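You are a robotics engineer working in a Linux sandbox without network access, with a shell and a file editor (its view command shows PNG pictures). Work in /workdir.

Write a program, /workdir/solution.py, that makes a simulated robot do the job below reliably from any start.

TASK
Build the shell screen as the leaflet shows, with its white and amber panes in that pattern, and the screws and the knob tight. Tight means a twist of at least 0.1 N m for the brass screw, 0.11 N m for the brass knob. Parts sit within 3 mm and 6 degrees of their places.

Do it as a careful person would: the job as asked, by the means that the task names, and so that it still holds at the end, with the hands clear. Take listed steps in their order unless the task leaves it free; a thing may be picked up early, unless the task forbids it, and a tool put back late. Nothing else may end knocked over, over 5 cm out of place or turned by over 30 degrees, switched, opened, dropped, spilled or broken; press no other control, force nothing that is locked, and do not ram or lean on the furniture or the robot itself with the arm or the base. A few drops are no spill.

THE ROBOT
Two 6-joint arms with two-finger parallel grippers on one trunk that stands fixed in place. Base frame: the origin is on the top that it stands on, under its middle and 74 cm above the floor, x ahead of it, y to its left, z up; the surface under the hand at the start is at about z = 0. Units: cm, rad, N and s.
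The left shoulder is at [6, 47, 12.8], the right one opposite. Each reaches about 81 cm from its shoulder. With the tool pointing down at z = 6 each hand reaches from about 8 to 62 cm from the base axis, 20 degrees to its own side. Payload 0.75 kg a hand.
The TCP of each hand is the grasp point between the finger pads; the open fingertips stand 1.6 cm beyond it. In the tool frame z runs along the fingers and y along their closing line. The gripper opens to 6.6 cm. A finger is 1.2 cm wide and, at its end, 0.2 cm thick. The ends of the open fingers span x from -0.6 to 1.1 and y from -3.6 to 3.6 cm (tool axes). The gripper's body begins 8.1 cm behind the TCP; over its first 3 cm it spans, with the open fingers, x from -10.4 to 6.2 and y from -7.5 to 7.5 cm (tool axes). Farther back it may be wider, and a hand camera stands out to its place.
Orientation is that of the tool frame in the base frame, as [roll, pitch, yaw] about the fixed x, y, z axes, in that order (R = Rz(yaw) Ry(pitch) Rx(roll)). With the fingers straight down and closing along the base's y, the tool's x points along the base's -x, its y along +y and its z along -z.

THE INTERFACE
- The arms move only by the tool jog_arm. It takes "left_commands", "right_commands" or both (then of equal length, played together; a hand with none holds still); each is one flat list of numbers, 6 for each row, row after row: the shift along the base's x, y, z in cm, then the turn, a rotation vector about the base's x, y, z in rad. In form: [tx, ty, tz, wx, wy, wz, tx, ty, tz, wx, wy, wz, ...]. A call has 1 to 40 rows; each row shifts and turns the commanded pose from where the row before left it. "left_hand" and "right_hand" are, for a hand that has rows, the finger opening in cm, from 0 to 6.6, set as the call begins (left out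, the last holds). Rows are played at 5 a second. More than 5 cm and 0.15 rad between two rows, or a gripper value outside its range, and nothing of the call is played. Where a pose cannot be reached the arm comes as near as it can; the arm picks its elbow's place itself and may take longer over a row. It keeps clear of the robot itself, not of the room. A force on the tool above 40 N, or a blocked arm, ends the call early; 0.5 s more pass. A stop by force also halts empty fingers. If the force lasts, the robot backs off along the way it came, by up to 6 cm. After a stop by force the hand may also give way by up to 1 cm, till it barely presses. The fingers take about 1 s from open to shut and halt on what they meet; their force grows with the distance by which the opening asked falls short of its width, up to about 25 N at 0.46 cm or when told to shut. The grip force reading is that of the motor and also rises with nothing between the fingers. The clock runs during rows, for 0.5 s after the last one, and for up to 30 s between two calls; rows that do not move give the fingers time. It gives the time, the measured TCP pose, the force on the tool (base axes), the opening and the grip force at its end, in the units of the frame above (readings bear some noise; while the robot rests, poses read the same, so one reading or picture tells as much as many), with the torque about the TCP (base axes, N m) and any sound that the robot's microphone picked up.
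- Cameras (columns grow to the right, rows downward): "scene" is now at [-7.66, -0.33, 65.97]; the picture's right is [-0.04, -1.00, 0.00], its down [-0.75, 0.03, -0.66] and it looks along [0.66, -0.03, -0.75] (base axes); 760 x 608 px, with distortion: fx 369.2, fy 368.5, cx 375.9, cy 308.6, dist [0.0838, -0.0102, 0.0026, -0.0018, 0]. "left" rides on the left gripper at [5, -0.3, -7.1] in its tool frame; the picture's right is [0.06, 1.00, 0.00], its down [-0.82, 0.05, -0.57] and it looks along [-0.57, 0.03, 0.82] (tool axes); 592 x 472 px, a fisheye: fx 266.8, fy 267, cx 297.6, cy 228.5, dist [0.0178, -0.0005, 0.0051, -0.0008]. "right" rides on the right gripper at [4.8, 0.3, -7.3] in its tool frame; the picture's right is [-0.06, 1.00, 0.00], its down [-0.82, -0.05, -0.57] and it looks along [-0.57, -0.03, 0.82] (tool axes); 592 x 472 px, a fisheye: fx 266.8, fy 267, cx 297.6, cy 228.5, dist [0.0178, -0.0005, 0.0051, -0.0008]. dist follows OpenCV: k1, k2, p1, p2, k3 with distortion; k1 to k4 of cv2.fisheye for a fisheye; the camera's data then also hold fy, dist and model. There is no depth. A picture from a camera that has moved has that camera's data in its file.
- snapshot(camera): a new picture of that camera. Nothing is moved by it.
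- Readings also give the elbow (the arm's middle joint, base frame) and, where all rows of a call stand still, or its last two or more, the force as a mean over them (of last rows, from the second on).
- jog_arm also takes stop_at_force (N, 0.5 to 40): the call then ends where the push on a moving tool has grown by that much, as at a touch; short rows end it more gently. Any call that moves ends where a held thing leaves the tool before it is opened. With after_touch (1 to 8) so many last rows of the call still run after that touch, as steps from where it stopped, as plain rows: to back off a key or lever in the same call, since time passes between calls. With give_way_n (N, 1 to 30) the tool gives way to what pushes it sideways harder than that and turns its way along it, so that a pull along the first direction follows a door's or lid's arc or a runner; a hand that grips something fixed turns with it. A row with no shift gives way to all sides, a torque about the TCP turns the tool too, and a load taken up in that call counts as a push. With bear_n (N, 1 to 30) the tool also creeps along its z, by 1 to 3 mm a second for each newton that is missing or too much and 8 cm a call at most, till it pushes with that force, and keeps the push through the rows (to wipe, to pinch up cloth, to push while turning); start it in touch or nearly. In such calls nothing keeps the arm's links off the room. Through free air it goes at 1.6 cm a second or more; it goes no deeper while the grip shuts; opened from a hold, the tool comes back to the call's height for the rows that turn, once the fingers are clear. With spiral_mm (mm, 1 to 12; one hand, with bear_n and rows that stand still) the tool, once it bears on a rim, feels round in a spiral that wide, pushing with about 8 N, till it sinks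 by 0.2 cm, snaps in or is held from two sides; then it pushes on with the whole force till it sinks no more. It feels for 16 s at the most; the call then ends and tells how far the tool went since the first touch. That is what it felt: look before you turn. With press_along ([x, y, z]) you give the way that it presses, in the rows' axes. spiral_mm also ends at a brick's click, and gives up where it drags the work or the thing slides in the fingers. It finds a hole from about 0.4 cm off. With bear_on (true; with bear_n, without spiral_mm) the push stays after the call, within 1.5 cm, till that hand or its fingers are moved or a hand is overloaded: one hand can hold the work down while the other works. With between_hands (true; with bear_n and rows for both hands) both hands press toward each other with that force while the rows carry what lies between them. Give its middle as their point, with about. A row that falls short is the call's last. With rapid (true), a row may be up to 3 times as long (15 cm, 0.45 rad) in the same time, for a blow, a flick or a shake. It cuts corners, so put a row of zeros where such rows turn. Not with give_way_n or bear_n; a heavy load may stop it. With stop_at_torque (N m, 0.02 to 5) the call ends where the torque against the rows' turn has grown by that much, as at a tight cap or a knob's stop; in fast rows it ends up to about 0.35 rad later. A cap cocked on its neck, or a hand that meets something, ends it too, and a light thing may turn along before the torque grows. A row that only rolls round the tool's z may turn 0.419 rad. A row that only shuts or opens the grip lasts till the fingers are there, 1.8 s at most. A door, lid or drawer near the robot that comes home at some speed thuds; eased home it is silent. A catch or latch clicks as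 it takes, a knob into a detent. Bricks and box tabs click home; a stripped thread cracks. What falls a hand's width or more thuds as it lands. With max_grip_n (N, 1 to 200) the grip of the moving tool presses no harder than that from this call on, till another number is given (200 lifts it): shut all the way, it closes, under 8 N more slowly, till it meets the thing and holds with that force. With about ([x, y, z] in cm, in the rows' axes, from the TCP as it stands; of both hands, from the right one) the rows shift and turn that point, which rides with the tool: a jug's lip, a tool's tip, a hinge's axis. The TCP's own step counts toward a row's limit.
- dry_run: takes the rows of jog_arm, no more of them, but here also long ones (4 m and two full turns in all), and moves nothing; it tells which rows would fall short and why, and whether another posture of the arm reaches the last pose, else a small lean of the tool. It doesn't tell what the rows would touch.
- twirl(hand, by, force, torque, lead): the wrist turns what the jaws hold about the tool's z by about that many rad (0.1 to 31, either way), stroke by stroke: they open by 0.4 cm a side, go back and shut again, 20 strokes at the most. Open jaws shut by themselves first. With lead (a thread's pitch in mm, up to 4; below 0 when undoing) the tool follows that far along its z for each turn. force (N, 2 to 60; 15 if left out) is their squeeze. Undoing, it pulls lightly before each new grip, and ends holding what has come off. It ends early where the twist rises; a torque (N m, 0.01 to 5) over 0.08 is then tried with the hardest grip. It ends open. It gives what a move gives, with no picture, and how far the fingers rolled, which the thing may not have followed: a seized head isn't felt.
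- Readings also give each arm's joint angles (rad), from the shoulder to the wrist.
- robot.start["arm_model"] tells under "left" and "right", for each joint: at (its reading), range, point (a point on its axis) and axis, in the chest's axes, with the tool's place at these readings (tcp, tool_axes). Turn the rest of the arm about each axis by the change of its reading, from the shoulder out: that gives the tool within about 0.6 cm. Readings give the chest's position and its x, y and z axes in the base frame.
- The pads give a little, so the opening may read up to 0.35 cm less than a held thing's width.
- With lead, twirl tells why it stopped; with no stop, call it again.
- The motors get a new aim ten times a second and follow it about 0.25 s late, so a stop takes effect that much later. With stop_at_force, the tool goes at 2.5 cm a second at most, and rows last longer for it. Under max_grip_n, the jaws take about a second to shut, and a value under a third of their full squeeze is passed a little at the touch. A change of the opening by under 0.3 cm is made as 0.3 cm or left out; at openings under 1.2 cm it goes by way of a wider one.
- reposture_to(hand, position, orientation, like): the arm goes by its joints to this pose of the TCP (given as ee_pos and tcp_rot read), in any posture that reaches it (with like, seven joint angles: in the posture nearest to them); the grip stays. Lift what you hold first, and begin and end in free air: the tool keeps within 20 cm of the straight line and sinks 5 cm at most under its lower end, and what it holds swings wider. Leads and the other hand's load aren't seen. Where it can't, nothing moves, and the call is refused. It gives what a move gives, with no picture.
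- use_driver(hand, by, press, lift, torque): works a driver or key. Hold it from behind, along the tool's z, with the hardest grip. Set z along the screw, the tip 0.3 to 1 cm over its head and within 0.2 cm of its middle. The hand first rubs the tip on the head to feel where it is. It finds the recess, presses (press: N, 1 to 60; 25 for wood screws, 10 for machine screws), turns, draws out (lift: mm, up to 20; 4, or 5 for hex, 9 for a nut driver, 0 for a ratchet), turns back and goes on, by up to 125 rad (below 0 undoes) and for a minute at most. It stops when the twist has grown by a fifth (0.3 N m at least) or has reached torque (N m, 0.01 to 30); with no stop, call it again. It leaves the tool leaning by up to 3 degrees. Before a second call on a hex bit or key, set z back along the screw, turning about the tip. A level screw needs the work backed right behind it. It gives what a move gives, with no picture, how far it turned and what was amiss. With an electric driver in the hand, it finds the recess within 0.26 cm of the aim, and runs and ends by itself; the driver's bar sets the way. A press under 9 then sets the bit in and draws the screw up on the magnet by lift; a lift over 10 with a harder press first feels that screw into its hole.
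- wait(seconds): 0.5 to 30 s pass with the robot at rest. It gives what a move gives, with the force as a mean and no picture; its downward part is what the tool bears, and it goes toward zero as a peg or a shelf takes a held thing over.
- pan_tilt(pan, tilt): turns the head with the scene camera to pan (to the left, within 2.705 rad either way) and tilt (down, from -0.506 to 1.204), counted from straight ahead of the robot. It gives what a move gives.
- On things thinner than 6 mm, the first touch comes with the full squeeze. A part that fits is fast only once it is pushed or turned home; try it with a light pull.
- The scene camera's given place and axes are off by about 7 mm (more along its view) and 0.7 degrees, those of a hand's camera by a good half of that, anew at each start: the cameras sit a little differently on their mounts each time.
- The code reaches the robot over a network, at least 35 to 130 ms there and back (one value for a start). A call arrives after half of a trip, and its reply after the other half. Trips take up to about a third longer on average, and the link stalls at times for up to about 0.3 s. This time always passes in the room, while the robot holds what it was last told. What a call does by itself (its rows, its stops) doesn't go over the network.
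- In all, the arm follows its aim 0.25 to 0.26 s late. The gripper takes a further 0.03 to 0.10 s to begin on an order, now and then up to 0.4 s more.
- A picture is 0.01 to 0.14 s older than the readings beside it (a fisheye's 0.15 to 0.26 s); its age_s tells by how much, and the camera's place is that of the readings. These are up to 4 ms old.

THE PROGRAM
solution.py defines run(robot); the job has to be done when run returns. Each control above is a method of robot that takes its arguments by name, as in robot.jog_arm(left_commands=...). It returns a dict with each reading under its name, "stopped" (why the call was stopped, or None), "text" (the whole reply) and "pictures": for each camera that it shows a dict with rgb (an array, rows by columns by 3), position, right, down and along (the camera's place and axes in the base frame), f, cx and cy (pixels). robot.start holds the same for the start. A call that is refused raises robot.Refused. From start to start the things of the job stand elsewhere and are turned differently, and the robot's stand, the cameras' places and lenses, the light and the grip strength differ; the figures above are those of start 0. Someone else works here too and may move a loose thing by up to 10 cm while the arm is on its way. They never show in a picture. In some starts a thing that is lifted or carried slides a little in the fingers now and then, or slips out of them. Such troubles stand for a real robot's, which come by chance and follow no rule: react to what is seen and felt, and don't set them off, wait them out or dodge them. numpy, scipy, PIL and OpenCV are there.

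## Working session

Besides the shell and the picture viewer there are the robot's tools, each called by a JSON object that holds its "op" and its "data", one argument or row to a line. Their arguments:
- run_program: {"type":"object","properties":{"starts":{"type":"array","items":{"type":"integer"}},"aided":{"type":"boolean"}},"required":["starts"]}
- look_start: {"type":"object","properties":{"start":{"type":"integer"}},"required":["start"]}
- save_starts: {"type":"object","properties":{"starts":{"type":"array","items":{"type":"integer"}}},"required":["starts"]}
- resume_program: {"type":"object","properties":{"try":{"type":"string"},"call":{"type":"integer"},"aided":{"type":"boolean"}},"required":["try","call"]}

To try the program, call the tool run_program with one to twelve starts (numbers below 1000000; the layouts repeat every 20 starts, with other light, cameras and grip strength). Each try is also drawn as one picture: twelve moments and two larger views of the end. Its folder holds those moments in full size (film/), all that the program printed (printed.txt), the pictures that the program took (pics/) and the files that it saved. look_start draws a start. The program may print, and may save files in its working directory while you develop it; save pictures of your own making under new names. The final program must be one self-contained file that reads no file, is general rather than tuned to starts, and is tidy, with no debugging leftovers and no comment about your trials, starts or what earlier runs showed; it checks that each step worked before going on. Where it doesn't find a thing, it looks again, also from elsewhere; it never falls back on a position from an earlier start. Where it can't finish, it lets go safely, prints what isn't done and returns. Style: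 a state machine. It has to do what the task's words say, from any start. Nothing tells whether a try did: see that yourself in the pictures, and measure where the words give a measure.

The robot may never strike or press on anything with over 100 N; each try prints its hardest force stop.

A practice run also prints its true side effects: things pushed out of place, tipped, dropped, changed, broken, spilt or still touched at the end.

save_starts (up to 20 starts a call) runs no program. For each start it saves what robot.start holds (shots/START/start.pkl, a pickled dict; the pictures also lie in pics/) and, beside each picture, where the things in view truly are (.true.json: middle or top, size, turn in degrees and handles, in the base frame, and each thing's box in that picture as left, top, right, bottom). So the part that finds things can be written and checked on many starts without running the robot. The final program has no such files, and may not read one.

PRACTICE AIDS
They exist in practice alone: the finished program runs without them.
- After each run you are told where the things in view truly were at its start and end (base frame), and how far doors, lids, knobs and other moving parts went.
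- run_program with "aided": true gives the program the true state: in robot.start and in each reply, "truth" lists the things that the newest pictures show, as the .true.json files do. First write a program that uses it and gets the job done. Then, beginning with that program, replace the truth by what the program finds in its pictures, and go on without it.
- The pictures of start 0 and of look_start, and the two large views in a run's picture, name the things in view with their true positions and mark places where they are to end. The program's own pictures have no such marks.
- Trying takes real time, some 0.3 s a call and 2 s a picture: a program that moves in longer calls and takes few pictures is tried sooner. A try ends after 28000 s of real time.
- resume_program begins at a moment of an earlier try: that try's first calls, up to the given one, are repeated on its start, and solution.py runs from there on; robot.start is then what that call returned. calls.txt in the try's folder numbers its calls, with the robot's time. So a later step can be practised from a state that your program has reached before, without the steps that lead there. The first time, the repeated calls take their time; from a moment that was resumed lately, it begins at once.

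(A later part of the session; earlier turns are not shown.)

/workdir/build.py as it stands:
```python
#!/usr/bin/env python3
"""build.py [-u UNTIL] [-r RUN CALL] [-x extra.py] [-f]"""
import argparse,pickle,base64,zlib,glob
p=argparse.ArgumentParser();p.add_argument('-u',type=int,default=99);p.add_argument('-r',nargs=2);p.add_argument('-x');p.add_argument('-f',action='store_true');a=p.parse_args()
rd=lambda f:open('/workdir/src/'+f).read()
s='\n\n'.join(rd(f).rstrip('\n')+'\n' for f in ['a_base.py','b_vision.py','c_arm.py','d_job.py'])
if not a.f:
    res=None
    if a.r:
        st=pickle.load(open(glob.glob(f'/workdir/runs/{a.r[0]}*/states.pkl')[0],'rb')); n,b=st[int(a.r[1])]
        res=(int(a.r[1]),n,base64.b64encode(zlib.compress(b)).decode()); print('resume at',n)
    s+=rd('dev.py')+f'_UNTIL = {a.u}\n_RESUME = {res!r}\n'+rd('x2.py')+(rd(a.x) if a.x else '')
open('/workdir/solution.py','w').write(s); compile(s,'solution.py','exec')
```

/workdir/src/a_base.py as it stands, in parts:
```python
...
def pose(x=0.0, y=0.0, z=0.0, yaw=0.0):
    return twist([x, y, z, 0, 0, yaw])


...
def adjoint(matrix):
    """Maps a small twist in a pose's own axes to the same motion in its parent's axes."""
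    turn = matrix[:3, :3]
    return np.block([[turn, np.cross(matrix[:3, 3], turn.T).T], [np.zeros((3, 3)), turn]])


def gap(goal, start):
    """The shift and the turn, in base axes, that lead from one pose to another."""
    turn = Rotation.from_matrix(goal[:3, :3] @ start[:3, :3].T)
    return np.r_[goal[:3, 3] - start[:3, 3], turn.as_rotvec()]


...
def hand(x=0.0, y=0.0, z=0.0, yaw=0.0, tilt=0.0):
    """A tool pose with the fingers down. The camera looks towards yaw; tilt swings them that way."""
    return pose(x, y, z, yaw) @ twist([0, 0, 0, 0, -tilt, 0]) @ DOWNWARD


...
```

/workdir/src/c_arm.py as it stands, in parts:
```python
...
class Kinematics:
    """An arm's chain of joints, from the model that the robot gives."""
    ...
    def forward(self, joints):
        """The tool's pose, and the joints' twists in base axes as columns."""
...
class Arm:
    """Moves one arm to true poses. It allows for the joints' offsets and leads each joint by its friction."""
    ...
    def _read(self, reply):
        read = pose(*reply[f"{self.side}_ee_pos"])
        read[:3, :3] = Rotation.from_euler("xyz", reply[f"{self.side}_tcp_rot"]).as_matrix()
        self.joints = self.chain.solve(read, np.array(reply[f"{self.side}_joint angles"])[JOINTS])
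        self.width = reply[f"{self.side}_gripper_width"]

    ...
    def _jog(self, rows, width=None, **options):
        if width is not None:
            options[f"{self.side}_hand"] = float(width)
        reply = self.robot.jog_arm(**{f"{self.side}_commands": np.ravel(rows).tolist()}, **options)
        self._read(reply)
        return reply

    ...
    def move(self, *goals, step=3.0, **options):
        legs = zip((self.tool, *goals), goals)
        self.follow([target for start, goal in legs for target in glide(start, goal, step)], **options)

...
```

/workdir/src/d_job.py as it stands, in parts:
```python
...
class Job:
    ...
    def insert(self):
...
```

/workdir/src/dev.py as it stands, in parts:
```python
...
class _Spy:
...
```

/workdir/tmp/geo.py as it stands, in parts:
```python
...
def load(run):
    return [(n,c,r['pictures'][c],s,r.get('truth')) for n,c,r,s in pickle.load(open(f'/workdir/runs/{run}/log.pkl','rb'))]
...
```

{"op": "run_program", "data": {
  "starts": [0,5],
  "aided": true
}}

```text
start 0: the program ran to its end; ended at 157 s after 80 calls; force stops 0; side effects: none; picture: runs/015_start0/film.png
truly, at the start (base frame, cm): screen frame middle [34.3, 2.7, 8.4], turned -4.0 degrees; white pane middle [24.2, 33.4, 3.4], turned -100.0 degrees; amber pane middle [36.1, 31.3, 3.4], turned -100.0 degrees; white pane middle [28.2, 32.7, 3.4], turned -100.0 degrees; amber pane middle [40.0, 30.6, 3.4], turned -100.0 degrees; white pane middle [32.1, 32.0, 3.4], turned -100.0 degrees; amber pane middle [43.9, 29.9, 3.4], turned -100.0 degrees; grooved post middle [26.2, 21.9, 8.3], turned -100.0 degrees; grooved post middle [38.0, 19.8, 8.3], turned -100.0 degrees; cross bar middle [35.1, -28.7, 1.2], turned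 -94.0 degrees; cross bar middle [30.3, -28.1, 1.2], turned -103.0 degrees; cross bar middle [25.6, -27.4, 1.2], turned -96.0 degrees; top rail middle [34.0, -21.7, 1.9], turned -8.0 degrees; brass screw middle [41.7, -35.8, 1.4], turned -98.0 degrees; brass screw middle [41.3, -39.3, 1.4], turned -98.0 degrees; brass knob middle [42.0, -29.6, 1.8], turned -98.0 degrees
truly, at the end (base frame, cm): screen frame middle [34.3, 2.7, 8.4], turned -4.0 degrees; white pane middle [24.2, 33.4, 3.4], turned -100.0 degrees; amber pane middle [36.1, 31.3, 3.4], turned -100.0 degrees; white pane middle [28.2, 32.7, 3.4], turned -100.0 degrees; amber pane middle [40.0, 30.6, 3.4], turned -100.0 degrees; white pane middle [32.1, 32.0, 3.4], turned -100.0 degrees; amber pane middle [43.9, 29.9, 3.4], turned -100.0 degrees; grooved post middle [26.2, 21.9, 8.3], turned -100.0 degrees; grooved post middle [38.0, 19.8, 8.3], turned -100.0 degrees; cross bar middle [35.1, -28.7, 1.2], turned -94.0 degrees; cross bar middle [30.3, -28.1, 1.2], turned -103.0 degrees; cross bar middle [25.6, -27.4, 1.2], turned -96.0 degrees; top rail middle [34.0, -21.7, 1.9], turned -8.0 degrees; brass screw middle [41.7, -35.8, 1.4], turned -98.0 degrees; brass screw middle [41.3, -39.3, 1.4], turned -98.0 degrees; brass knob middle [42.0, -29.6, 1.8], turned -98.0 degrees

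start 5: the program ran to its end; ended at 152 s after 80 calls; force stops 0; side effects: none; picture: runs/015_start5/film.png
truly, at the start (base frame, cm): screen frame middle [33.2, 1.3, 8.4], turned 2.0 degrees; white pane middle [23.3, 27.6, 3.4], turned -87.0 degrees; amber pane middle [35.3, 28.2, 3.4], turned -87.0 degrees; white pane middle [27.3, 27.8, 3.4], turned -87.0 degrees; amber pane middle [39.3, 28.4, 3.4], turned -87.0 degrees; white pane middle [31.3, 28.0, 3.4], turned -87.0 degrees; amber pane middle [43.3, 28.6, 3.4], turned -87.0 degrees; grooved post middle [27.8, 16.8, 8.3], turned -87.0 degrees; grooved post middle [39.8, 17.4, 8.3], turned -87.0 degrees; cross bar middle [36.0, -24.7, 1.2], turned -89.0 degrees; cross bar middle [31.2, -24.5, 1.2], turned -98.0 degrees; cross bar middle [26.4, -24.2, 1.2], turned -91.0 degrees; top rail middle [34.3, -17.8, 1.9], turned -3.0 degrees; brass screw middle [43.1, -31.3, 1.4], turned -93.0 degrees; brass screw middle [42.9, -34.8, 1.4], turned -93.0 degrees; brass knob middle [42.9, -25.1, 1.8], turned -93.0 degrees
truly, at the end (base frame, cm): screen frame middle [33.2, 1.3, 8.4], turned 2.0 degrees; white pane middle [23.3, 27.6, 3.4], turned -87.0 degrees; amber pane middle [35.3, 28.2, 3.4], turned -87.0 degrees; white pane middle [27.3, 27.8, 3.4], turned -87.0 degrees; amber pane middle [39.3, 28.4, 3.4], turned -87.0 degrees; white pane middle [31.3, 28.0, 3.4], turned -87.0 degrees; amber pane middle [43.3, 28.6, 3.4], turned -87.0 degrees; grooved post middle [27.8, 16.8, 8.3], turned -87.0 degrees; grooved post middle [39.8, 17.4, 8.3], turned -87.0 degrees; cross bar middle [36.0, -24.7, 1.2], turned -89.0 degrees; cross bar middle [31.2, -24.5, 1.2], turned -98.0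 degrees; cross bar middle [26.4, -24.2, 1.2], turned -91.0 degrees; top rail middle [34.3, -17.8, 1.9], turned -3.0 degrees; brass screw middle [43.1, -31.3, 1.4], turned -93.0 degrees; brass screw middle [42.9, -34.8, 1.4], turned -93.0 degrees; brass knob middle [42.9, -25.1, 1.8], turned -93.0 degrees
```

```bash
cd /workdir && cat > tmp/id.py <<'E'
import pickle,numpy as np,sys
np.set_printoptions(precision=1,suppress=True,linewidth=220,sign=' ')
for run in ('015_start0','015_start5'):
  log,model,chest=pickle.load(open(f'/workdir/runs/{run}/id.pkl','rb'))
  for a in (0,1):
    print(run,a)
    for k in range(0,len(log),5):
        e=[(log[k+i][3][a]-log[k+i][2][a])*1e3 for i in range(5)]
        F=(e[2]-(e[1]+e[3])/2)/2; S=(e[2]+(e[1]+e[3])/2)/2
        f=lambda v:' '.join(f'{x:5.1f}' for x in v)
        print(np.round(log[k+4][2][a][1:3]*10,1),'F',f(F),'| sag',f(S),'| rep',f(e[1]-e[3]),'| rd',f((log[k+3][4][a]-log[k+3][3][a])*1e3))
E
python3 tmp/id.py
```

```text
015_start0 0
[ 4.7  8.6] F   9.8  21.9   4.5   6.5  -4.6  -1.7 | sag -27.0   2.8 -10.3 -21.4  19.1  10.4 | rep  -5.7   5.4  -5.7   0.8  -1.5 -10.5 | rd  -0.8   0.6  -0.4  -0.5   0.3  -1.4
[  2.1  12.5] F   1.5  20.2   2.5   2.3   6.5   2.2 | sag   3.2  13.4 -18.5  -8.0  13.5   0.1 | rep   6.0  -8.1  10.0  -1.9  -0.5   7.9 | rd  -0.4   0.7   0.5  -0.5  -0.6   1.1
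[ 2.7  9.7] F   1.7  18.2   4.8   4.0   3.3   0.2 | sag   4.5  13.0  -9.1  -7.6   5.2   0.6 | rep   2.0   7.6 -10.3  -1.2   4.4   4.6 | rd   0.6   0.2  -0.9   0.1   0.7  -1.2
[  0.   15.3] F   2.9  18.4   3.2   2.3   7.2   5.0 | sag   7.3   1.6  -3.3 -12.2   8.0   8.7 | rep   3.5   4.7  -8.1  -3.6   1.8   3.5 | rd   0.8  -1.1   1.0  -2.1  -0.9  -0.7
[  0.3  12.9] F   4.3  15.8   7.2   2.0   0.7   2.8 | sag   8.4   6.9 -12.9 -13.2  10.1   4.5 | rep  -3.0   1.3  -5.2   4.5   1.5  -0.0 | rd  -1.3   0.0   2.3   1.5  -0.8  -0.7
[-2.  17.5] F   5.6  14.4   9.5   3.5   0.3   2.2 | sag  13.3   0.0 -10.9  -9.6  12.2  11.7 | rep  -6.0  -2.0   0.3  -2.1  -0.6  -7.0 | rd  -0.2  -0.9   0.0  -0.8  -0.2   1.3
[-1.7 15.2] F   3.3  13.8   7.3   1.2   3.4   3.3 | sag   7.0   6.4 -18.4 -10.7  12.3   4.4 | rep  -4.0  -7.2   8.2  -1.4  -2.2  -8.3 | rd   0.7  -0.4  -0.6   0.3   0.7   1.9
[-3.9 19.9] F   0.9  14.3   6.6   3.4   2.2  -0.8 | sag   3.1  -7.0 -12.6  -4.3  14.3   5.3 | rep   1.6  -1.1  -1.8   1.7   1.4   1.6 | rd   1.2  -0.3   1.7  -1.3  -1.7   1.2
[-3.8 17.8] F   0.6  12.3   5.0   2.2   4.0   0.5 | sag   6.4  -4.7 -11.4  -3.8  10.4   6.2 | rep   0.7  -4.7   0.5  -0.9   3.8   0.6 | rd  -0.8  -1.8   0.4  -0.2  -0.9  -1.1
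[-5.3 20.9] F   2.1  15.4   3.9   3.6   3.6   2.1 | sag  -2.2 -10.4 -14.5  -0.1  18.3  -1.2 | rep  -9.7   1.2  -2.6   4.4   6.9  -7.8 | rd   1.1   0.1  -0.0   0.2   1.0   2.0
[-5.1 18.7] F   4.8   9.5   9.8   1.8   2.3   4.0 | sag  -3.6  -5.2 -19.8  -1.6  16.7  -1.3 | rep   1.7  -4.9   5.6  -0.9  -4.9   0.6 | rd   1.0  -0.5   1.2  -0.8   0.0   1.0
[-1.9 18.1] F   1.3  14.7   7.2   3.2   2.9   0.6 | sag  -8.8  -6.0  -8.7   6.4  13.8  -5.4 | rep   5.9   1.2  -3.3  -4.9   3.7   4.1 | rd   0.5  -1.3   1.3  -1.3  -1.8   1.3
[-1.8 16. ] F   1.8  16.3   3.8   3.9   5.4   2.0 | sag  -9.2   2.0 -14.5   6.2  13.1  -8.0 | rep  -4.4  -7.6   6.2   1.2  -7.6  -4.0 | rd   0.2  -1.7   1.8  -0.3  -1.0   1.2
[  1.4  14.2] F   3.7  14.8  10.6   2.3   2.3   5.8 | sag  -2.2   1.0   1.0   4.9   4.7   0.6 | rep   1.4  -1.0   4.0  -5.8  -0.7   1.2 | rd  -1.1  -0.2  -0.1  -1.1   0.2   1.0
[  1.6  11.9] F   1.0  20.4   2.4   3.4   4.8   0.9 | sag  -5.4   9.5 -15.2   6.7   7.8  -0.9 | rep  -0.5  -2.5   7.3   1.4  -3.3   0.7 | rd   0.5  -0.1   0.1  -1.3  -1.2  -1.7
[ 4.5  9.6] F   3.3  23.2   1.9   0.5   6.7   3.3 | sag  -2.9   2.1   9.9   3.2  -4.5  -1.2 | rep   2.2  -2.5  -2.8   0.3   6.7   4.3 | rd  -0.4  -0.2  -0.6   0.9   1.2  -1.2
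015_start0 1
[ 4.7  8.6] F  10.5  25.3  -2.4   8.3   3.1  -1.8 | sag -30.2   1.0  -7.2 -22.6  15.6   3.0 | rep  -2.4   7.3 -11.6  -2.4   5.6   4.0 | rd  -0.6   0.1   0.5   0.0  -0.3  -1.3
[  2.1  12.5] F   2.7  21.1   0.2   2.0   8.0   0.8 | sag   1.8   5.4  -2.0  -6.4   4.4   1.7 | rep   2.3  -7.1   8.1   3.0  -0.3   1.4 | rd  -0.1   0.7   1.5  -0.9   0.8  -0.6
[ 2.7  9.7] F   0.4  18.1   2.5   1.5   4.8   1.9 | sag   4.4  11.1 -10.2  -8.1  10.5   3.5 | rep  -4.3   3.5  -4.9  -2.2   1.9   1.1 | rd  -1.2  -2.6   1.6  -1.3  -0.6  -1.7
[  0.   15.3] F   1.1  17.0   4.6  -0.2   4.7   4.1 | sag   8.0  -0.1  -0.9 -11.9   6.2   6.4 | rep   4.6  -2.3   5.9   3.8  -0.1   4.5 | rd  -0.7  -0.8   0.8   0.8  -0.8  -0.3
[  0.3  12.9] F   2.5  18.4   3.1  -0.4   6.1   2.7 | sag   9.6  11.0 -13.2 -12.0   8.2   5.7 | rep  -1.2  -4.8   6.8   1.9  -1.7  -1.8 | rd   0.3  -2.1   3.3  -0.3  -2.3  -1.3
[-2.  17.5] F   1.3  16.5   5.4   0.4   2.9   0.5 | sag   7.4  -1.3  -4.2 -11.5   8.2   5.9 | rep  -1.7   2.8  -8.4  -0.3   0.5  -1.7 | rd  -0.9  -0.5   1.7   0.9  -0.4   0.5
[-1.7 15.2] F   0.5  17.1   4.3   3.0   5.0   1.6 | sag   7.0   6.6 -12.2 -10.4   9.5   8.1 | rep   3.7  -3.0  -2.8   3.2   1.2   6.3 | rd  -0.6   0.2   1.4   0.1  -0.4  -0.8
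[-3.9 19.9] F   4.4  16.0   4.9  -0.6   3.7   3.7 | sag   3.9  -8.7  -8.4  -7.9  15.0   6.0 | rep  -7.6 -15.1   3.1  -3.0  10.0  -9.4 | rd   0.6  -0.3  -0.0   0.1  -1.8   0.7
[-3.8 17.8] F   3.1  13.9   7.0   1.0   2.1   4.4 | sag   5.9  -3.2 -10.9  -9.5  11.8   8.0 | rep   0.8  -0.8  -2.7  -1.8   2.8   1.6 | rd  -0.5  -0.1   0.9  -0.2  -0.8  -1.3
[-5.3 20.9] F   3.1  14.1   4.7   1.1   4.0   3.8 | sag   0.6  -9.7  -8.2  -1.8  13.8   1.7 | rep  -7.6   8.5   1.5  -0.7  -3.3  -0.8 | rd   1.4  -0.5   1.0  -0.1  -1.4   1.2
[-5.1 18.7] F   3.4  13.1   7.0   0.4   4.7   3.9 | sag  -1.4  -1.0 -12.6  -4.4   8.0   0.9 | rep   8.0  -1.0   3.7  -4.1  -3.2   8.2 | rd  -0.4  -1.4   0.6  -1.0  -1.2  -0.5
[-1.9 18.1] F   1.1  15.4   8.9   3.2   1.0   0.2 | sag  -3.7  -4.2  -0.8   2.8   3.9  -3.9 | rep  -7.6   6.3   1.5   2.5 -10.3  -8.7 | rd  -1.2   0.1  -0.1  -0.9  -0.1  -0.8
[-1.8 16. ] F   1.3  15.5   6.0  -0.1   2.9   3.1 | sag  -2.1   2.9  -9.5   0.3   6.8   1.8 | rep  -5.0  -1.2   0.8   1.4  -0.9  -1.7 | rd  -0.3  -0.2  -0.4  -0.2  -1.1  -0.1
[  1.4  14.2] F   1.0  18.5   9.2   0.8   3.4   4.1 | sag  -4.2   2.1   1.3   2.1   3.7  -4.3 | rep  -1.4  -2.7   5.0   4.7  -9.1  -1.3 | rd   0.2  -0.5   1.9  -1.5  -1.9   0.3
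[  1.6  11.9] F   2.5  21.4   3.0   2.3   4.4   3.7 | sag  -2.5  10.4 -11.3   2.7   5.6   1.6 | rep  -0.3  -0.6  -1.1  -1.2  -2.7  -1.4 | rd   0.7  -0.0   1.8  -1.6  -1.0   0.9
[ 4.5  9.6] F   2.3  19.5   7.6   2.1   3.6   3.6 | sag  -1.2   1.8  12.9   0.7  -6.6   2.1 | rep   2.5  -2.9   3.0  -4.1  -0.0   1.9 | rd  -0.3   0.2   0.4  -1.3  -0.1  -0.1
015_start5 0
[ 4.7  8.7] F  10.5  22.1   2.8   7.7  -2.7  -1.3 | sag -16.0   1.6   1.0 -20.2  11.5   6.6 | rep   0.9  -7.9   7.6  -2.5  -7.0   2.6 | rd   0.9   0.9  -2.0  -0.2   1.5   1.0
[  2.1  12.5] F   3.1  21.6   4.1   0.6   5.2   5.2 | sag   7.7   8.2  -5.2 -10.3   5.2  10.0 | rep   1.5   0.2  -4.9   0.4  -0.4   1.6 | rd   1.0   1.7  -1.9   0.3   1.4  -0.3
[ 2.7  9.7] F   4.0  22.6   1.0   0.5   7.7   2.5 | sag   6.7  12.4 -11.3 -11.6   8.4   1.3 | rep  -1.5   4.5 -12.4   0.9   5.0   0.8 | rd  -0.5  -0.7   0.4  -0.4  -1.3  -0.8
[  0.   15.3] F   1.0  19.0   5.2   1.7   5.0   3.1 | sag  10.1   3.4  -6.4 -12.3   7.7   9.5 | rep  -5.5   3.3   0.6   3.8  -4.3  -5.5 | rd  -1.0   1.1  -2.6   0.1   2.0  -1.5
[  0.3  12.9] F   1.3  17.2   6.9   3.8   3.6   1.8 | sag   9.6   7.8 -12.7 -11.6   9.4   6.7 | rep  -1.8   1.7   0.7   1.3   1.8  -1.5 | rd   0.7   1.2  -0.7   0.2   1.1  -1.1
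[-2.  17.5] F   2.4  17.7   7.7   0.3   2.8   5.1 | sag  12.1   1.4  -7.7 -14.3   7.4  11.1 | rep  -1.7   5.6  -7.0   1.8   1.7  -3.7 | rd  -0.6  -0.1  -0.5   0.7   0.1  -1.1
[-1.7 15.2] F   3.6  17.3   5.5   0.9   3.3   4.6 | sag   9.0   6.6 -15.3 -11.9   8.5   9.2 | rep   0.9   3.9  -2.2   1.3   3.5   1.1 | rd  -1.1  -0.3  -1.0  -1.4  -0.7   0.5
[-3.9 19.9] F   1.3  14.7   5.6   2.5   5.6   4.1 | sag   7.2  -4.6 -11.8  -8.2  16.3   9.0 | rep  -2.2   6.3  -5.5  -1.4  -0.3  -2.1 | rd  -0.1   0.5   0.1   0.2  -0.4  -0.2
[-3.8 17.8] F   3.5  16.0   5.5   2.7   3.3   4.0 | sag   8.0  -2.1 -13.6  -7.3   9.9   9.8 | rep   3.6  -0.0   2.4  -0.8  -2.7   3.4 | rd   1.2   1.0  -0.1  -0.1   0.4  -0.5
[-5.3 20.9] F   4.3  13.8   8.2   0.4   3.7   6.2 | sag   5.8 -13.8  -8.3  -3.8  14.8   5.7 | rep  -4.5  -0.7  -4.6  -0.0   1.7   1.6 | rd  -0.8  -0.8   0.0   0.5  -1.2   1.1
[-5.1 18.8] F   1.9  14.2   4.8   2.0   4.0   2.1 | sag   2.2  -3.4 -16.2  -2.8  10.8   4.3 | rep   4.4   4.8  -3.8  -1.2   5.1   5.1 | rd  -0.2   0.8  -1.4   0.5   0.3   2.0
[-1.9 18.1] F  -0.1  15.0   7.9   1.6   4.2  -0.9 | sag  -8.0  -4.1  -4.6   3.7   7.9  -7.2 | rep  -1.0   0.2  -4.2   0.4   4.8  -4.0 | rd  -0.6   1.0  -1.7  -0.4   0.6   0.1
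[-1.8 16. ] F   4.7  20.7   3.3   0.9   6.6   5.9 | sag  -4.0   4.7 -14.1   3.9   8.7  -1.6 | rep   0.4   7.1  -6.5   0.5   3.0   0.4 | rd  -0.1   0.0  -0.0   0.6  -0.3   0.4
[  1.4  14.3] F   0.6  22.0   1.8   3.4   6.3  -0.4 | sag  -2.7   5.2  -3.0   2.0   2.6  -0.9 | rep   3.1  -2.6  -1.2   2.3   1.8   1.2 | rd  -1.2   0.4  -0.9  -0.0  -0.4  -1.0
[  1.6  11.9] F   1.7  20.8   5.2   2.1   6.0   1.6 | sag  -1.6   7.3  -4.0   3.6   0.4   0.0 | rep   0.2   0.1   3.6   1.4  -3.6   0.4 | rd  -0.7  -0.3  -1.2  -1.3  -0.5  -0.4
[ 4.5  9.7] F   1.9  22.3   4.5   1.6   2.1   2.5 | sag  -2.0   5.0   6.5   1.4  -5.9  -1.1 | rep  -0.3  -0.2  -4.9  -2.9   2.3  -0.6 | rd  -1.3   2.1  -2.8   0.0   0.4  -0.9
015_start5 1
[ 4.7  8.7] F  10.9  21.6   4.0   6.9  -1.1   1.6 | sag -19.5  -1.4  12.4 -18.3   1.1   3.0 | rep   1.5   2.7  -9.4  -1.5   4.0  -3.8 | rd   0.1   1.6  -2.2  -0.3   1.8   0.4
[  2.1  12.5] F   2.9  19.2   5.7   1.2   4.2   4.8 | sag   6.0   5.3   5.6  -7.6  -1.3   7.1 | rep   1.9  -4.7   7.0  -2.8  -3.0   1.7 | rd  -0.2  -0.3  -0.0  -0.3  -1.3   0.3
[ 2.7  9.7] F   1.5  21.1  -3.4   3.3   5.2  -0.2 | sag   4.1  17.7 -11.5  -9.0   5.6  -1.3 | rep   1.7  -4.5  -0.7  -2.4  -5.7   0.2 | rd   0.3   2.0  -1.6   0.3   2.5  -1.2
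[  0.   15.3] F   3.8  18.8   4.2  -0.4   3.7   6.4 | sag   7.4   5.3  -4.8 -11.9   5.2   4.3 | rep   2.5   0.9  -3.0   3.1   3.6   4.5 | rd  -1.4  -0.2  -0.1   0.3   0.4   0.2
[  0.3  12.9] F   2.4  17.4   3.0   1.7   4.5   1.3 | sag   8.8   8.4  -7.4 -13.9   1.6   6.3 | rep  -0.3   1.6  -3.7  -2.1   1.8  -0.7 | rd  -0.5   1.7  -3.1  -0.3   2.8  -0.6
[-2.  17.5] F   0.7  11.3   8.2   1.6   1.3   0.0 | sag   9.9   0.5  -3.7 -11.4   7.0   9.5 | rep  -1.5  -1.9  -3.0   3.4   7.4  -3.6 | rd   0.0  -0.3   0.7  -0.1   1.0  -1.4
[-1.7 15.2] F   4.1  15.2   7.4   0.8   3.7   3.8 | sag   9.0   5.3  -6.0 -10.2   4.5   5.2 | rep   2.2   2.0   2.3  -1.3  -2.6  -0.1 | rd  -0.8   1.1  -3.3  -0.4   2.9  -1.7
[-3.9 19.9] F   1.9  12.6   7.3   1.1   3.3   1.9 | sag   6.7  -6.0  -3.8  -6.9   8.1   6.4 | rep  -1.0   2.6  -3.4   0.5   2.1  -1.1 | rd  -1.3  -1.0  -0.6   0.5   0.2  -1.2
[-3.8 17.8] F   3.3  12.8   5.8   1.6   3.0   4.0 | sag   7.9  -1.4  -4.7  -9.6   4.3   7.8 | rep  -4.4  -1.2  -0.9   3.5   3.5  -3.9 | rd  -0.8  -0.5  -1.6   0.2   0.2  -2.0
[-5.3 20.9] F   2.2  11.8   6.7   2.4   4.4   4.9 | sag   8.9  -7.4  -4.8  -1.9   9.0   8.3 | rep   9.3  -3.8  -0.8  -1.5   2.1   9.4 | rd  -1.0   0.4  -2.5  -0.1   1.0  -0.8
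[-5.1 18.8] F   0.3  13.2   5.2   2.3   3.5   0.8 | sag   1.3  -0.8 -10.7  -4.0   9.0   4.1 | rep   1.8  -0.8  -3.9  -2.6   3.1   0.4 | rd  -0.1   1.6  -1.8  -0.6   0.9   0.7
[-1.9 18.1] F  -0.3  14.4   7.9   4.2   2.7  -1.0 | sag  -4.6  -0.2  -2.9   3.8   3.2  -3.1 | rep   4.9  -3.0   2.0  -2.5   0.7   5.0 | rd  -1.4   0.0  -0.6   0.6   1.2  -0.5
[-1.8 16. ] F   3.4  16.5   3.6   0.6   4.6   3.5 | sag  -2.4   0.4  -7.2   0.2   3.8  -3.7 | rep   1.8  -8.8  16.4   1.6  -8.9   2.0 | rd   0.6  -0.7  -0.3  -1.2  -1.2   1.0
[  1.4  14.3] F   1.9  18.5   5.9   3.4   4.6   0.0 | sag  -3.1   3.3   2.4   3.7   0.2  -5.3 | rep   2.9   1.2   0.8  -0.8   1.4   2.8 | rd  -1.6   0.7  -1.4   0.8   0.3  -0.4
[  1.6  11.9] F   4.5  17.8   5.6   0.8   4.0   4.2 | sag  -1.9   8.6  -6.3  -0.1   3.3   0.7 | rep  -3.3  -0.1   4.0  -1.2  -0.4  -3.7 | rd  -1.3   0.3  -2.2  -0.2   2.2  -0.7
[ 4.5  9.6] F   4.2  18.0   9.0   0.7   2.4   4.2 | sag  -1.0   4.5  10.2  -1.3  -6.2  -2.0 | rep  -2.7  -6.2   9.9  -1.1  -7.2  -4.8 | rd  -1.2  -1.9   1.7  -1.1  -1.8  -0.4
```

```bash
cd /workdir && cat > tmp/id2.py <<'E'
import pickle,numpy as np,sys
sys.path.insert(0,'/workdir'); from solution import *
np.set_printoptions(precision=1,suppress=True,linewidth=220,sign=' ')
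for run in ('015_start0','015_start5'):
  log,model,chest=pickle.load(open(f'/workdir/runs/{run}/id.pkl','rb'))
  for a,side in enumerate(('left','right')):
    ch=Kinematics(model[side],chest); A=[];b=[];rep=[];Fs=[];Q=[]
    for k in range(5,len(log),5):
        e=[(log[k+i][3][a]-log[k+i][2][a]) for i in range(5)]
        S=(e[2]+(e[1]+e[3])/2)/2; q=log[k+4][2][a]; T,tw=ch.forward(q); J=adjoint(pose(*-T[:3,3]))@tw
        Ji=np.linalg.inv(J); A.append(np.c_[Ji[:,:3],Ji[:,3:]@T[:3,:3]]); b.append(S); Fs.append((e[2]-(e[1]+e[3])/2)/2); Q.append(q)
        rep.append(J@(e[1]-e[3])*[10,10,10,1e3,1e3,1e3])
    A=np.array(A);b=np.array(b)
    x=np.linalg.lstsq(A.reshape(-1,6),b.ravel(),rcond=None)[0]; res=(b-A@x)*1e3
    print(run,side,'offset',x*[10,10,10,1e3,1e3,1e3],'res sd',res.std(0),'rep sd (mm,mrad)',np.std(rep,0),'mean',np.mean(rep,0),'F',np.mean(Fs,0)*1e3)
    if a==0 and run.endswith('0'):
        for q,r,p in zip(Q,res,rep): print(q[1:3]*10,r,p)
E
python3 tmp/id2.py
```

```text
015_start0 left offset [-0.2  0.3  5.   5.4 -6.3 -0.2] res sd [ 5.   6.   6.3  4.8  4.5  3.9] rep sd (mm,mrad) [ 1.1  1.1  0.8  2.9  3.2  1.8] mean [-0.3  0.3  0.3  0.  -0.6  0.3] F [  2.6  16.1   5.7   2.6   3.7   2.3]
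[  2.1  12.5] [ 0.8 18.1 -8.3 -3.3  5.5 -1.9] [-3.   1.3  0.4  2.1 -1.1  2.1]
[ 2.7  9.7] [ 2.1 13.2  8.2 -2.8 -5.5 -0.3] [ 0.1 -1.6 -0.3  2.  -0.3  3. ]
[  0.   15.3] [ 4.   6.5  7.4 -6.9 -1.3  5.5] [ 0.1 -1.8  0.7 -0.2 -3.9  0.2]
[  0.3  12.9] [ 5.2  8.3  2.5 -7.7 -0.4  2.5] [ 0.4 -0.5  1.  -3.8  3.2  1.9]
[-2.  17.5] [ 9.4  5.2  0.7 -4.3  1.9  7.8] [ 2.   1.   0.5 -1.4 -2.8 -0.9]
[-1.7 15.2] [ 3.2  8.2 -3.1 -5.3  1.7  1.6] [ 0.7  2.3 -0.2 -0.6 -1.7 -4. ]
[-3.9 19.9] [-0.3 -0.3 -1.3 -0.4  3.6  1.6] [-0.6 -0.4  0.8 -2.2  0.6  0. ]
[-3.8 17.8] [ 3.  -1.4  2.9  0.1  0.2  3.3] [-0.8  1.3  1.   0.2 -0.9  0.1]
[-5.3 20.9] [-4.3 -3.7 -2.3  2.3  7.4 -3.5] [ 0.2  1.3  0.5  0.8  7.   1.9]
[-5.1 18.7] [-5.7 -2.1 -4.8  0.8  6.6 -3.1] [-0.5  0.3 -0.7 -2.3 -3.5 -0.9]
[-1.9 18.1] [-8.2  1.4  0.7  6.4  5.4 -4.9] [-0.3 -0.7  0.6  5.1 -0.9 -2.1]
[-1.8 16. ] [-8.5  6.1 -1.8  6.1  4.5 -7.5] [-0.   1.2  0.5 -5.4 -7.4  0.2]
[  1.4  14.2] [-1.8  7.9  8.5  4.8 -1.4  0.9] [-0.4  0.9 -0.8  6.2 -0.7 -0.1]
[  1.6  11.9] [-4.9 13.  -2.8  6.6  0.3 -0.6] [-0.7  0.3 -1.1 -0.4  2.   0.9]
[ 4.5  9.6] [-3.   7.9 17.5  3.9 -9.5 -1.3] [-1.6 -0.3  2.1  0.5  1.3  2. ]
015_start0 right offset [-0.1 -0.5  3.5 -2.3 -7.1  1.2] res sd [ 3.4  5.4  5.1  4.   3.6  3. ] rep sd (mm,mrad) [ 1.6  1.3  1.3  3.3  2.8  2.5] mean [ 0.1 -0.5  0.1  0.7 -0.6 -0.9] F [  2.   17.    5.2   1.1   4.1   2.8]
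015_start5 left offset [-0.2 -0.1  4.1  4.1 -8.4 -0.9] res sd [ 4.6  5.6  3.9  4.4  3.8  4.3] rep sd (mm,mrad) [ 0.8  0.6  1.   2.8  2.3  2. ] mean [ 0.4 -0.5  0.3  0.   0.5  0.1] F [  2.3  18.3   5.1   1.7   4.6   3.2]
015_start5 right offset [-0.1  0.2  2.3 -1.9 -7.  -0.6] res sd [ 4.1  5.3  4.4  4.2  3.3  3.8] rep sd (mm,mrad) [ 0.8  0.8  1.1  2.7  3.1  1. ] mean [-0.5 -0.1  0.2  0.  -0.4  0.4] F [  2.5  15.9   5.5   1.7   3.7   2.6]
```

```bash
cd /workdir && cat > tmp/id3.py <<'E'
import pickle,numpy as np,sys
sys.path.insert(0,'/workdir'); from solution import *
np.set_printoptions(precision=1,suppress=True,linewidth=220,sign=' ')
for run in ('015_start0','015_start5'):
  log,model,chest=pickle.load(open(f'/workdir/runs/{run}/id.pkl','rb'))
  st=pickle.load(open(f'/workdir/shots/{run.split("start")[1]}/start.pkl','rb'))
  for a,side in enumerate(('left','right')):
    ch=Kinematics(model[side],chest); A=[];b=[];Fs=[];Q=[];L=[]
    for k in range(5,len(log),5):
        e=[(log[k+i][3][a]-log[k+i][2][a]) for i in range(5)]
        S=(e[2]+(e[1]+e[3])/2)/2; q=log[k+4][2][a]; T,tw=ch.forward(q); J=adjoint(pose(*-T[:3,3]))@tw
        Ji=np.linalg.inv(J); G=np.zeros((6,5)); G[1,0]=G[2,1]=G[4,2]=1; G[1,3]=(abs(J[2,1])-35)/10; G[2,4]=(abs(J[2,2])-25)/10
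        A.append(np.c_[Ji[:,:3],Ji[:,3:]@T[:3,:3],G]); b.append(S); Fs.append((e[2]-(e[1]+e[3])/2)/2); Q.append(q); L.append(np.abs(J[2,1:3]))
    A=np.array(A);b=np.array(b)
    x=np.linalg.lstsq(A.reshape(-1,11),b.ravel(),rcond=None)[0]; res=(b-A@x)*1e3
    print(run,side,'offset',x[:6]*[10,10,10,1e3,1e3,1e3],'sag',x[6:]*1e3,'res sd',res.std(0),st[side+'_ee_pos'],np.round(st[side+'_tcp_rot'],3).tolist())
    Fs=np.array(Fs)*1e3;L=np.array(L); print('   F sh',np.polyfit(L[:,0],Fs[:,1],1).round(2).tolist(),'F el',np.polyfit(L[:,1],Fs[:,2],1).round(2).tolist(), 'el vs q',np.polyfit(np.array(Q)[:,2],Fs[:,2],1))
    if a==0 and run.endswith('0'):
        for q,r,l in zip(Q,res,L): print(q[1:3]*10,r,l)
E
python3 tmp/id3.py
```

```text
015_start0 left offset [ -0.8   1.1   9.1  20.1 -14.   -0.6] sag [ 19.9   8.2   4.9   6.6 -14.9] res sd [ 2.3  2.7  5.   1.2  2.9  2.3] [33.73, 10.97, 23.17] [3.131, -0.007, 3.141]
   F sh [0.34, 5.05] F el [0.59, -11.8] el vs q [ 3.2  0.8]
[  2.1  12.5] [ -1.1   7.5 -15.2   0.2   8.9  -3.9] [ 42.   29.8]
[ 2.7  9.7] [ 0.2  0.8  1.5  0.9 -2.7 -1.5] [ 42.   28.3]
[  0.   15.3] [ 0.7 -1.   4.5 -1.8 -1.4  1.9] [ 36.  30.]
[  0.3  12.9] [ 1.8 -1.5  1.1 -2.4 -1.  -0. ] [ 36.   29.1]
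[-2.  17.5] [ 5.3  1.5  0.5  0.8 -0.8  3.4] [ 30.  30.]
[-1.7 15.2] [-0.9  1.9 -1.5 -0.  -1.1 -1.8] [ 30.   29.3]
[-3.9 19.9] [-1.9  1.6 -0.1  1.5 -1.3 -0.5] [ 24.  30.]
[-3.8 17.8] [ 1.4 -2.8  6.2  2.  -4.1  1.6] [ 24.   29.6]
[-5.3 20.9] [-2.   0.7  1.   0.8  0.6 -1.6] [ 20.  30.]
[-5.1 18.7] [-3.4 -1.2  0.  -0.7  0.9 -1.5] [ 20.   29.4]
[-1.9 18.1] [-2.6 -1.9  0.1  0.1  2.2  0.6] [ 30.  30.]
[-1.8 16. ] [-2.9  0.2 -0.1 -0.2  1.4 -3.3] [ 30.   29.6]
[  1.4  14.2] [ 2.5 -2.   3.5 -1.4 -0.   4.6] [ 40.  30.]
[  1.6  11.9] [-0.7  1.1 -6.2  0.2  1.   1.7] [ 40.   29.3]
[ 4.5  9.6] [-0.3 -4.9  4.5 -0.8 -2.5  0.2] [ 48.   29.6]
015_start0 right offset [ -0.7  -1.5  10.4 -14.4 -13.4   1.8] sag [16.3 16.8 -8.3  4.7 -6. ] res sd [ 1.6  1.8  2.5  1.3  2.1  2.2] [32.51, -14.06, 23.24] [-3.133, -0.007, -3.14]
   F sh [0.26, 8.62] F el [2.05, -55.45] el vs q [ 2.4  1.5]
015_start5 left offset [ -0.9   0.9   8.8  17.5 -15.4  -1.3] sag [19.6  7.7  1.5  6.4 -9.4] res sd [ 1.7  1.8  2.1  0.8  2.   1.9] [32.73, 13.63, 23.25] [3.133, -0.007, 3.141]
   F sh [0.33, 7.5] F el [1.95, -52.62] el vs q [ 3.4 -0.1]
015_start5 right offset [ -0.7  -0.6   8.8 -14.3 -13.5  -0. ] sag [16.1 15.  -6.6  5.2 -4.7] res sd [ 1.8  1.8  2.7  1.6  1.9  2.3] [30.98, -17.2, 23.28] [-3.133, -0.007, -3.14]
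   F sh [0.31, 5.88] F el [4.82, -137.27] el vs q [ 3.5  0.1]
```

```bash
cd /workdir && cat > src/x3.py <<'E'
def run(robot):
    robot = _Spy(robot); np.set_printoptions(precision=1, sign=' ')
    a = Arm(robot, 'left'); a.move(hand(22, 6, 24, .2))
    def do(tag, rows, n, **kw):
        print(tag)
        for k in range(n):
            q, T = a.joints, a.tool
            if rows is None: a._read(robot.wait(seconds=1))
            else: a._jog(rows(k) if callable(rows) else rows, **kw)
            print('    dq', (a.joints - q) * 1e3, 'dx', gap(a.tool, T) * [10, 10, 10, 1e3, 1e3, 1e3])
    do('wait', None, 4)
    do('zero1', np.zeros((1, 6)), 6)
    do('zero5', np.zeros((5, 6)), 6)
    do('tiny', lambda k: [[0, 0, .002 * (-1) ** k, 0, 0, 0]], 6)
    do('tiny+hold', lambda k: [[0, 0, .002 * (-1) ** k, 0, 0, 0]] + [[0] * 6] * 4, 6)
    do('there and back', [[0, 0, .05, 0, 0, 0], [0, 0, -.05, 0, 0, 0]] * 3, 6)
    do('x steps', [[.05, 0, 0, 0, 0, 0]], 10)
    do('y steps', [[0, .1, 0, 0, 0, 0]], 12)
    do('z steps', [[0, 0, -.1, 0, 0, 0]], 14)
E
./build.py -x x3.py
```

```text
(no output)
```

{"op": "run_program", "data": {
  "starts": [0],
  "aided": true
}}

```text
start 0: the program ran to its end; ended at 80 s after 71 calls; force stops 0; side effects: none; picture: runs/016_start0/film.png
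truly, at the start (base frame, cm): screen frame middle [34.3, 2.7, 8.4], turned -4.0 degrees; white pane middle [24.2, 33.4, 3.4], turned -100.0 degrees; amber pane middle [36.1, 31.3, 3.4], turned -100.0 degrees; white pane middle [28.2, 32.7, 3.4], turned -100.0 degrees; amber pane middle [40.0, 30.6, 3.4], turned -100.0 degrees; white pane middle [32.1, 32.0, 3.4], turned -100.0 degrees; amber pane middle [43.9, 29.9, 3.4], turned -100.0 degrees; grooved post middle [26.2, 21.9, 8.3], turned -100.0 degrees; grooved post middle [38.0, 19.8, 8.3], turned -100.0 degrees; cross bar middle [35.1, -28.7, 1.2], turned -94.0 degrees; cross bar middle [30.3, -28.1, 1.2], turned -103.0 degrees; cross bar middle [25.6, -27.4, 1.2], turned -96.0 degrees; top rail middle [34.0, -21.7, 1.9], turned -8.0 degrees; brass screw middle [41.7, -35.8, 1.4], turned -98.0 degrees; brass screw middle [41.3, -39.3, 1.4], turned -98.0 degrees; brass knob middle [42.0, -29.6, 1.8], turned -98.0 degrees
truly, at the end (base frame, cm): screen frame middle [34.3, 2.7, 8.4], turned -4.0 degrees; white pane middle [24.2, 33.4, 3.4], turned -100.0 degrees; amber pane middle [36.1, 31.3, 3.4], turned -100.0 degrees; white pane middle [28.2, 32.7, 3.4], turned -100.0 degrees; amber pane middle [40.0, 30.6, 3.4], turned -100.0 degrees; white pane middle [32.1, 32.0, 3.4], turned -100.0 degrees; amber pane middle [43.9, 29.9, 3.4], turned -100.0 degrees; grooved post middle [26.2, 21.9, 8.3], turned -100.0 degrees; grooved post middle [38.0, 19.8, 8.3], turned -100.0 degrees; cross bar middle [35.1, -28.7, 1.2], turned -94.0 degrees; cross bar middle [30.3, -28.1, 1.2], turned -103.0 degrees; cross bar middle [25.6, -27.4, 1.2], turned -96.0 degrees; top rail middle [34.0, -21.7, 1.9], turned -8.0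 degrees; brass screw middle [41.7, -35.8, 1.4], turned -98.0 degrees; brass screw middle [41.3, -39.3, 1.4], turned -98.0 degrees; brass knob middle [42.0, -29.6, 1.8], turned -98.0 degrees
.6 -0.   0.2 -0.6] dx [ 0.3 -0.   0.   0.  -0.  -0. ]
    dq [-1.3 -0.2 -0.4  0.3 -1.4 -1.3] dx [ 0.6 -0.1  0.2 -2.  -0.4 -0. ]
    dq [-0.6  0.5 -1.5 -0.   0.9 -0.6] dx [ 0.3  0.   0.2 -0.  -0.   0. ]
    dq [-0.1  0.6 -1.2  0.   0.6 -0.1] dx [ 0.1 -0.1  0.1 -0.   0.  -0. ]
    dq [-0.8  0.9 -3.  -0.   2.1 -0.9] dx [ 0.4 -0.   0.5 -0.  -0.   0. ]
    dq [-1.2 -0.4  0.2  0.2 -0.8 -1.2] dx [ 0.5  0.1  0.1 -1.  -0.2 -0. ]
    dq [-2.3 -0.4 -0.5 -0.   0.8 -2.3] dx [ 0.9  0.5  0.3  0.   0.   0. ]
    dq [-0.8  0.7 -1.3 -0.   0.6 -0.8] dx [ 0.4 -0.   0.1 -0.   0.  -0. ]
y steps
    dq [-0.2  0.2 -0.6 -0.   0.4 -0.2] dx [ 0.1  0.   0.1 -0.   0.   0. ]
    dq [ 0.  0.  0.  0.  0.  0.] dx [ 0.  0.  0.  0.  0.  0.]
    dq [-2.6  0.3  6.   1.1 -1.  -2.4] dx [ 0.6  1.  -1.9  4.5  2.9  0. ]
    dq [-0.1  0.2  1.4 -0.4  0.4 -0.1] dx [-0.   0.3 -0.5  2.   0.4  0. ]
    dq [-1.9 -0.8  1.2 -0.  -0.4 -1.9] dx [ 0.7  0.5  0.   0.  -0.   0. ]
    dq [-0.9 -2.7 16.8  0.9 -7.9 -0.7] dx [-0.3  1.4 -3.8  5.5  3.1  0. ]
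    dq [-0.5  0.9  3.5 -0.8 -0.4 -1.6] dx [ 0.2  0.5 -1.4  3.9  0.8 -1. ]
    dq [-0.8 -0.9  5.  -0.4 -2.2 -0.8] dx [ 0.2  0.6 -1.1  2.   0.4  0. ]
    dq [-1.9 -3.3  4.3 -0.2  0.  -1.9] dx [ 0.4  1.3  0.2  1.   0.2  0. ]
    dq [ 0.2 -1.7  4.5  0.  -2.8  0.2] dx [-0.2  0.3 -0.6 -0.   0.  -0. ]
    dq [-0.6 -4.1  8.4 -0.  -4.3 -0.6] dx [-0.1  1.  -0.7  0.  -0.   0. ]
    dq [-2.3 -4.9  5.9  0.1 -2.  -2.3] dx [ 0.5  1.4  0.4 -1.  -0.2 -0. ]
z steps
    dq [-0.7 -1.   3.1 -0.  -2.2 -0.7] dx [ 0.2  0.3 -0.5  0.  -0.  -0. ]
    dq [ 0.3 -2.7  7.  -0.2 -3.3  0.3] dx [-0.4  0.7 -0.9  1.   0.2  0. ]
    dq [ 0.3 -1.3  7.6  0.  -6.3  0.4] dx [-0.2  0.1 -1.7  0.   0.   0. ]
    dq [-0.2 -0.7  1.  -0.  -0.3 -0.2] dx [-0.   0.2  0.  -0.   0.  -0. ]
    dq [-0.   0.4 -0.3  0.2 -1.1 -1. ] dx [ 0.1 -0.3 -0.1 -1.  -0.2 -1. ]
    dq [-0.1 -1.2  2.   0.4 -2.8 -0. ] dx [-0.  -0.1 -0.1 -2.  -0.4 -0. ]
    dq [-0.1  0.7  4.7 -0.4 -3.4 -0.1] dx [ 0.1  0.1 -1.7  2.   0.4  0. ]
    dq [-0.3 -1.1  2.2  0.4 -3.1 -0.2] dx [ 0.1 -0.1 -0.2 -2.  -0.4 -0. ]
    dq [-0.4 -0.5  8.7  0.  -8.3 -0.4] dx [ 0.2 -0.  -2.4 -0.   0.   0. ]
    dq [-0.1 -0.5  2.8 -0.  -2.3 -0.1] dx [ 0.   0.1 -0.6  0.  -0.  -0. ]
    dq [ 0.2  0.1  6.6 -0.4 -4.7  0.2] dx [-0.1  0.2 -2.   2.   0.4  0. ]
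    dq [ 0.1  0.8  2.8 -0.4 -1.7  1.1] dx [-0.   0.1 -1.2  2.   0.4  1. ]
    dq [-0.3 -1.1  3.6  0.4 -4.5 -0.2] dx [ 0.1 -0.1 -0.6 -2.  -0.4 -0. ]
    dq [-0.  -2.3  7.8  0.  -5.4  0. ] dx [-0.2  0.5 -1.3  0.  -0.   0. ]
```

```bash
cd /workdir && head -46 runs/016*/printed.txt; head -20 runs/016*/calls.txt | cut -c1-200
```

```text
   #1 left -> (22.00,6.00,24.00|0.0,-0.0,11.5) err [-0.17 -0.09 -0.32|0.8 -0.1 -0.1] F [0.4, 0.4, -1.7] w 6.59 
wait
    dq [ 0.2 -0.  -0.6  0.   0.7  0.2] dx [-0.1  0.   0.2  0.  -0.   0. ]
    dq [ 0.2 -0.  -0.6  0.   0.7  0.2] dx [-0.1 -0.   0.2  0.  -0.  -0. ]
    dq [-0.5  1.4 -3.4 -0.   2.  -0.5] dx [ 0.3 -0.2  0.4 -0.  -0.  -0. ]
    dq [-0.2 -1.5  1.5  0.3 -2.  -0.1] dx [ 0.  -0.   0.2 -2.  -0.4 -0. ]
zero1
    dq [ 0.1  0.4 -0.6  0.   0.2  0.1] dx [-0.  -0.1  0.  -0.  -0.  -0. ]
    dq [ 0.   0.1 -0.4 -0.   0.4 -0. ] dx [-0.   0.   0.1 -0.  -0.  -0. ]
    dq [ 0.   0.1 -0.4 -0.   0.4 -0. ] dx [-0.   0.   0.1 -0.  -0.  -0. ]
    dq [ 0.  0.  0.  0.  0.  0.] dx [ 0.  0.  0.  0.  0.  0.]
    dq [ 1.   0.6 -1.2 -2.2  1.3  0.7] dx [-0.   0.   0.1  1.4 -1.8  0. ]
    dq [ 0.1 -0.9  1.3 -0.  -0.4  0.1] dx [-0.1  0.2  0.   0.  -0.  -0. ]
zero5
    dq [-0.1 -0.3  0.1 -0.   0.2 -0.1] dx [ 0.   0.1  0.1  0.   0.   0. ]
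    dq [ 0.   0.1 -0.4 -0.   0.4 -0. ] dx [-0.   0.   0.1 -0.   0.   0. ]
    dq [ 0.   0.1 -0.4 -0.   0.4 -0. ] dx [-0.   0.   0.1 -0.   0.   0. ]
    dq [-0.2 -1.6  2.3  0.3 -2.7 -0.1] dx [ 0.   0.   0.  -2.  -0.4 -0. ]
    dq [ 0.   0.1 -0.4 -0.   0.4 -0. ] dx [ 0.  -0.   0.1 -0.  -0.   0. ]
    dq [-0.   0.1 -0.4 -0.   0.4 -0. ] dx [-0.   0.   0.1  0.   0.   0. ]
tiny
    dq [ 0.  0.  0.  0.  0.  0.] dx [ 0.  0.  0.  0.  0.  0.]
    dq [-0.3  0.8 -2.2 -0.   1.4 -0.4] dx [ 0.2 -0.1  0.3 -0.   0.  -0. ]
    dq [ 0.  0.  0.  0.  0.  0.] dx [ 0.  0.  0.  0.  0.  0.]
    dq [ 0.  0.  0.  0.  0.  0.] dx [ 0.  0.  0.  0.  0.  0.]
    dq [ 0.   0.1 -0.4 -0.   0.4 -0. ] dx [-0.   0.   0.1 -0.  -0.  -0. ]
    dq [ 0.  0.  0.  0.  0.  0.] dx [ 0.  0.  0.  0.  0.  0.]
tiny+hold
    dq [-0.1 -0.3  0.1 -0.   0.2 -0.1] dx [ 0.   0.1  0.1 -0.   0.  -0. ]
    dq [ 0.  0.  0.  0.  0.  0.] dx [ 0.  0.  0.  0.  0.  0.]
    dq [ 0.   0.1 -0.4 -0.   0.4 -0. ] dx [-0.   0.   0.1 -0.  -0.   0. ]
    dq [ 0.  0.  0.  0.  0.  0.] dx [ 0.  0.  0.  0.  0.  0.]
    dq [ 0.   0.1 -0.4 -0.   0.4 -0. ] dx [-0.   0.   0.1 -0.  -0.  -0. ]
    dq [ 0.  0.  0.  0.  0.  0.] dx [ 0.  0.  0.  0.  0.  0.]
there and back
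    dq [-0.1 -2.2  2.   0.3 -1.7 -0.1] dx [-0.1  0.2  0.4 -2.  -0.4 -0. ]
    dq [-0.2  0.1 -0.2 -0.   0.1 -0.2] dx [ 0.1 -0.   0.  -0.  -0.  -0. ]
    dq [-0.2  0.2 -0.6 -0.   0.4 -0.2] dx [ 0.1 -0.   0.1 -0.  -0.  -0. ]
    dq [-2.  -0.5  1.8 -0.  -1.3 -2. ] dx [ 0.8  0.4 -0.3 -0.   0.   0. ]
    dq [-0.3 -0.1 -0.5  0.   0.6  0.7] dx [ 0.1  0.1  0.2  0.  -0.   1. ]
    dq [ 0.   0.1 -0.4 -0.   0.4 -0. ] dx [ 0.  -0.   0.1 -0.  -0.  -0. ]
x steps
    dq [ 1.   0.2 -0.6 -2.   0.1  0.7] dx [ 0.  -0.1  0.1  0.4 -2.   0. ]
    dq [-0.2  0.2 -0.6 -0.   0.4 -0.2] dx [ 0.1  0.   0.1 -0.  -0.   0. ]
    dq [-0.6  0.4 -0.6 -0.   0.2 -0.6] dx [ 0.3 -0.   0.   0.  -0.  -0. ]
    dq [-1.3 -0.2 -0.4  0.3 -1.4 -1.3] dx [ 0.6 -0.1  0.2 -2.  -0.4 -0. ]
1 2.6 s jog_arm
2 4.2 s wait
3 5.8 s wait
4 7.5 s wait
5 9.1 s wait
6 9.9 s jog_arm
7 10.8 s jog_arm
8 11.6 s jog_arm
9 12.4 s jog_arm
10 13.3 s jog_arm
11 14.1 s jog_arm
12 15.7 s jog_arm
13 17.4 s jog_arm
14 19.0 s jog_arm
15 20.6 s jog_arm
16 22.2 s jog_arm
17 23.9 s jog_arm
18 24.7 s jog_arm
19 25.5 s jog_arm
20 26.3 s jog_arm
```

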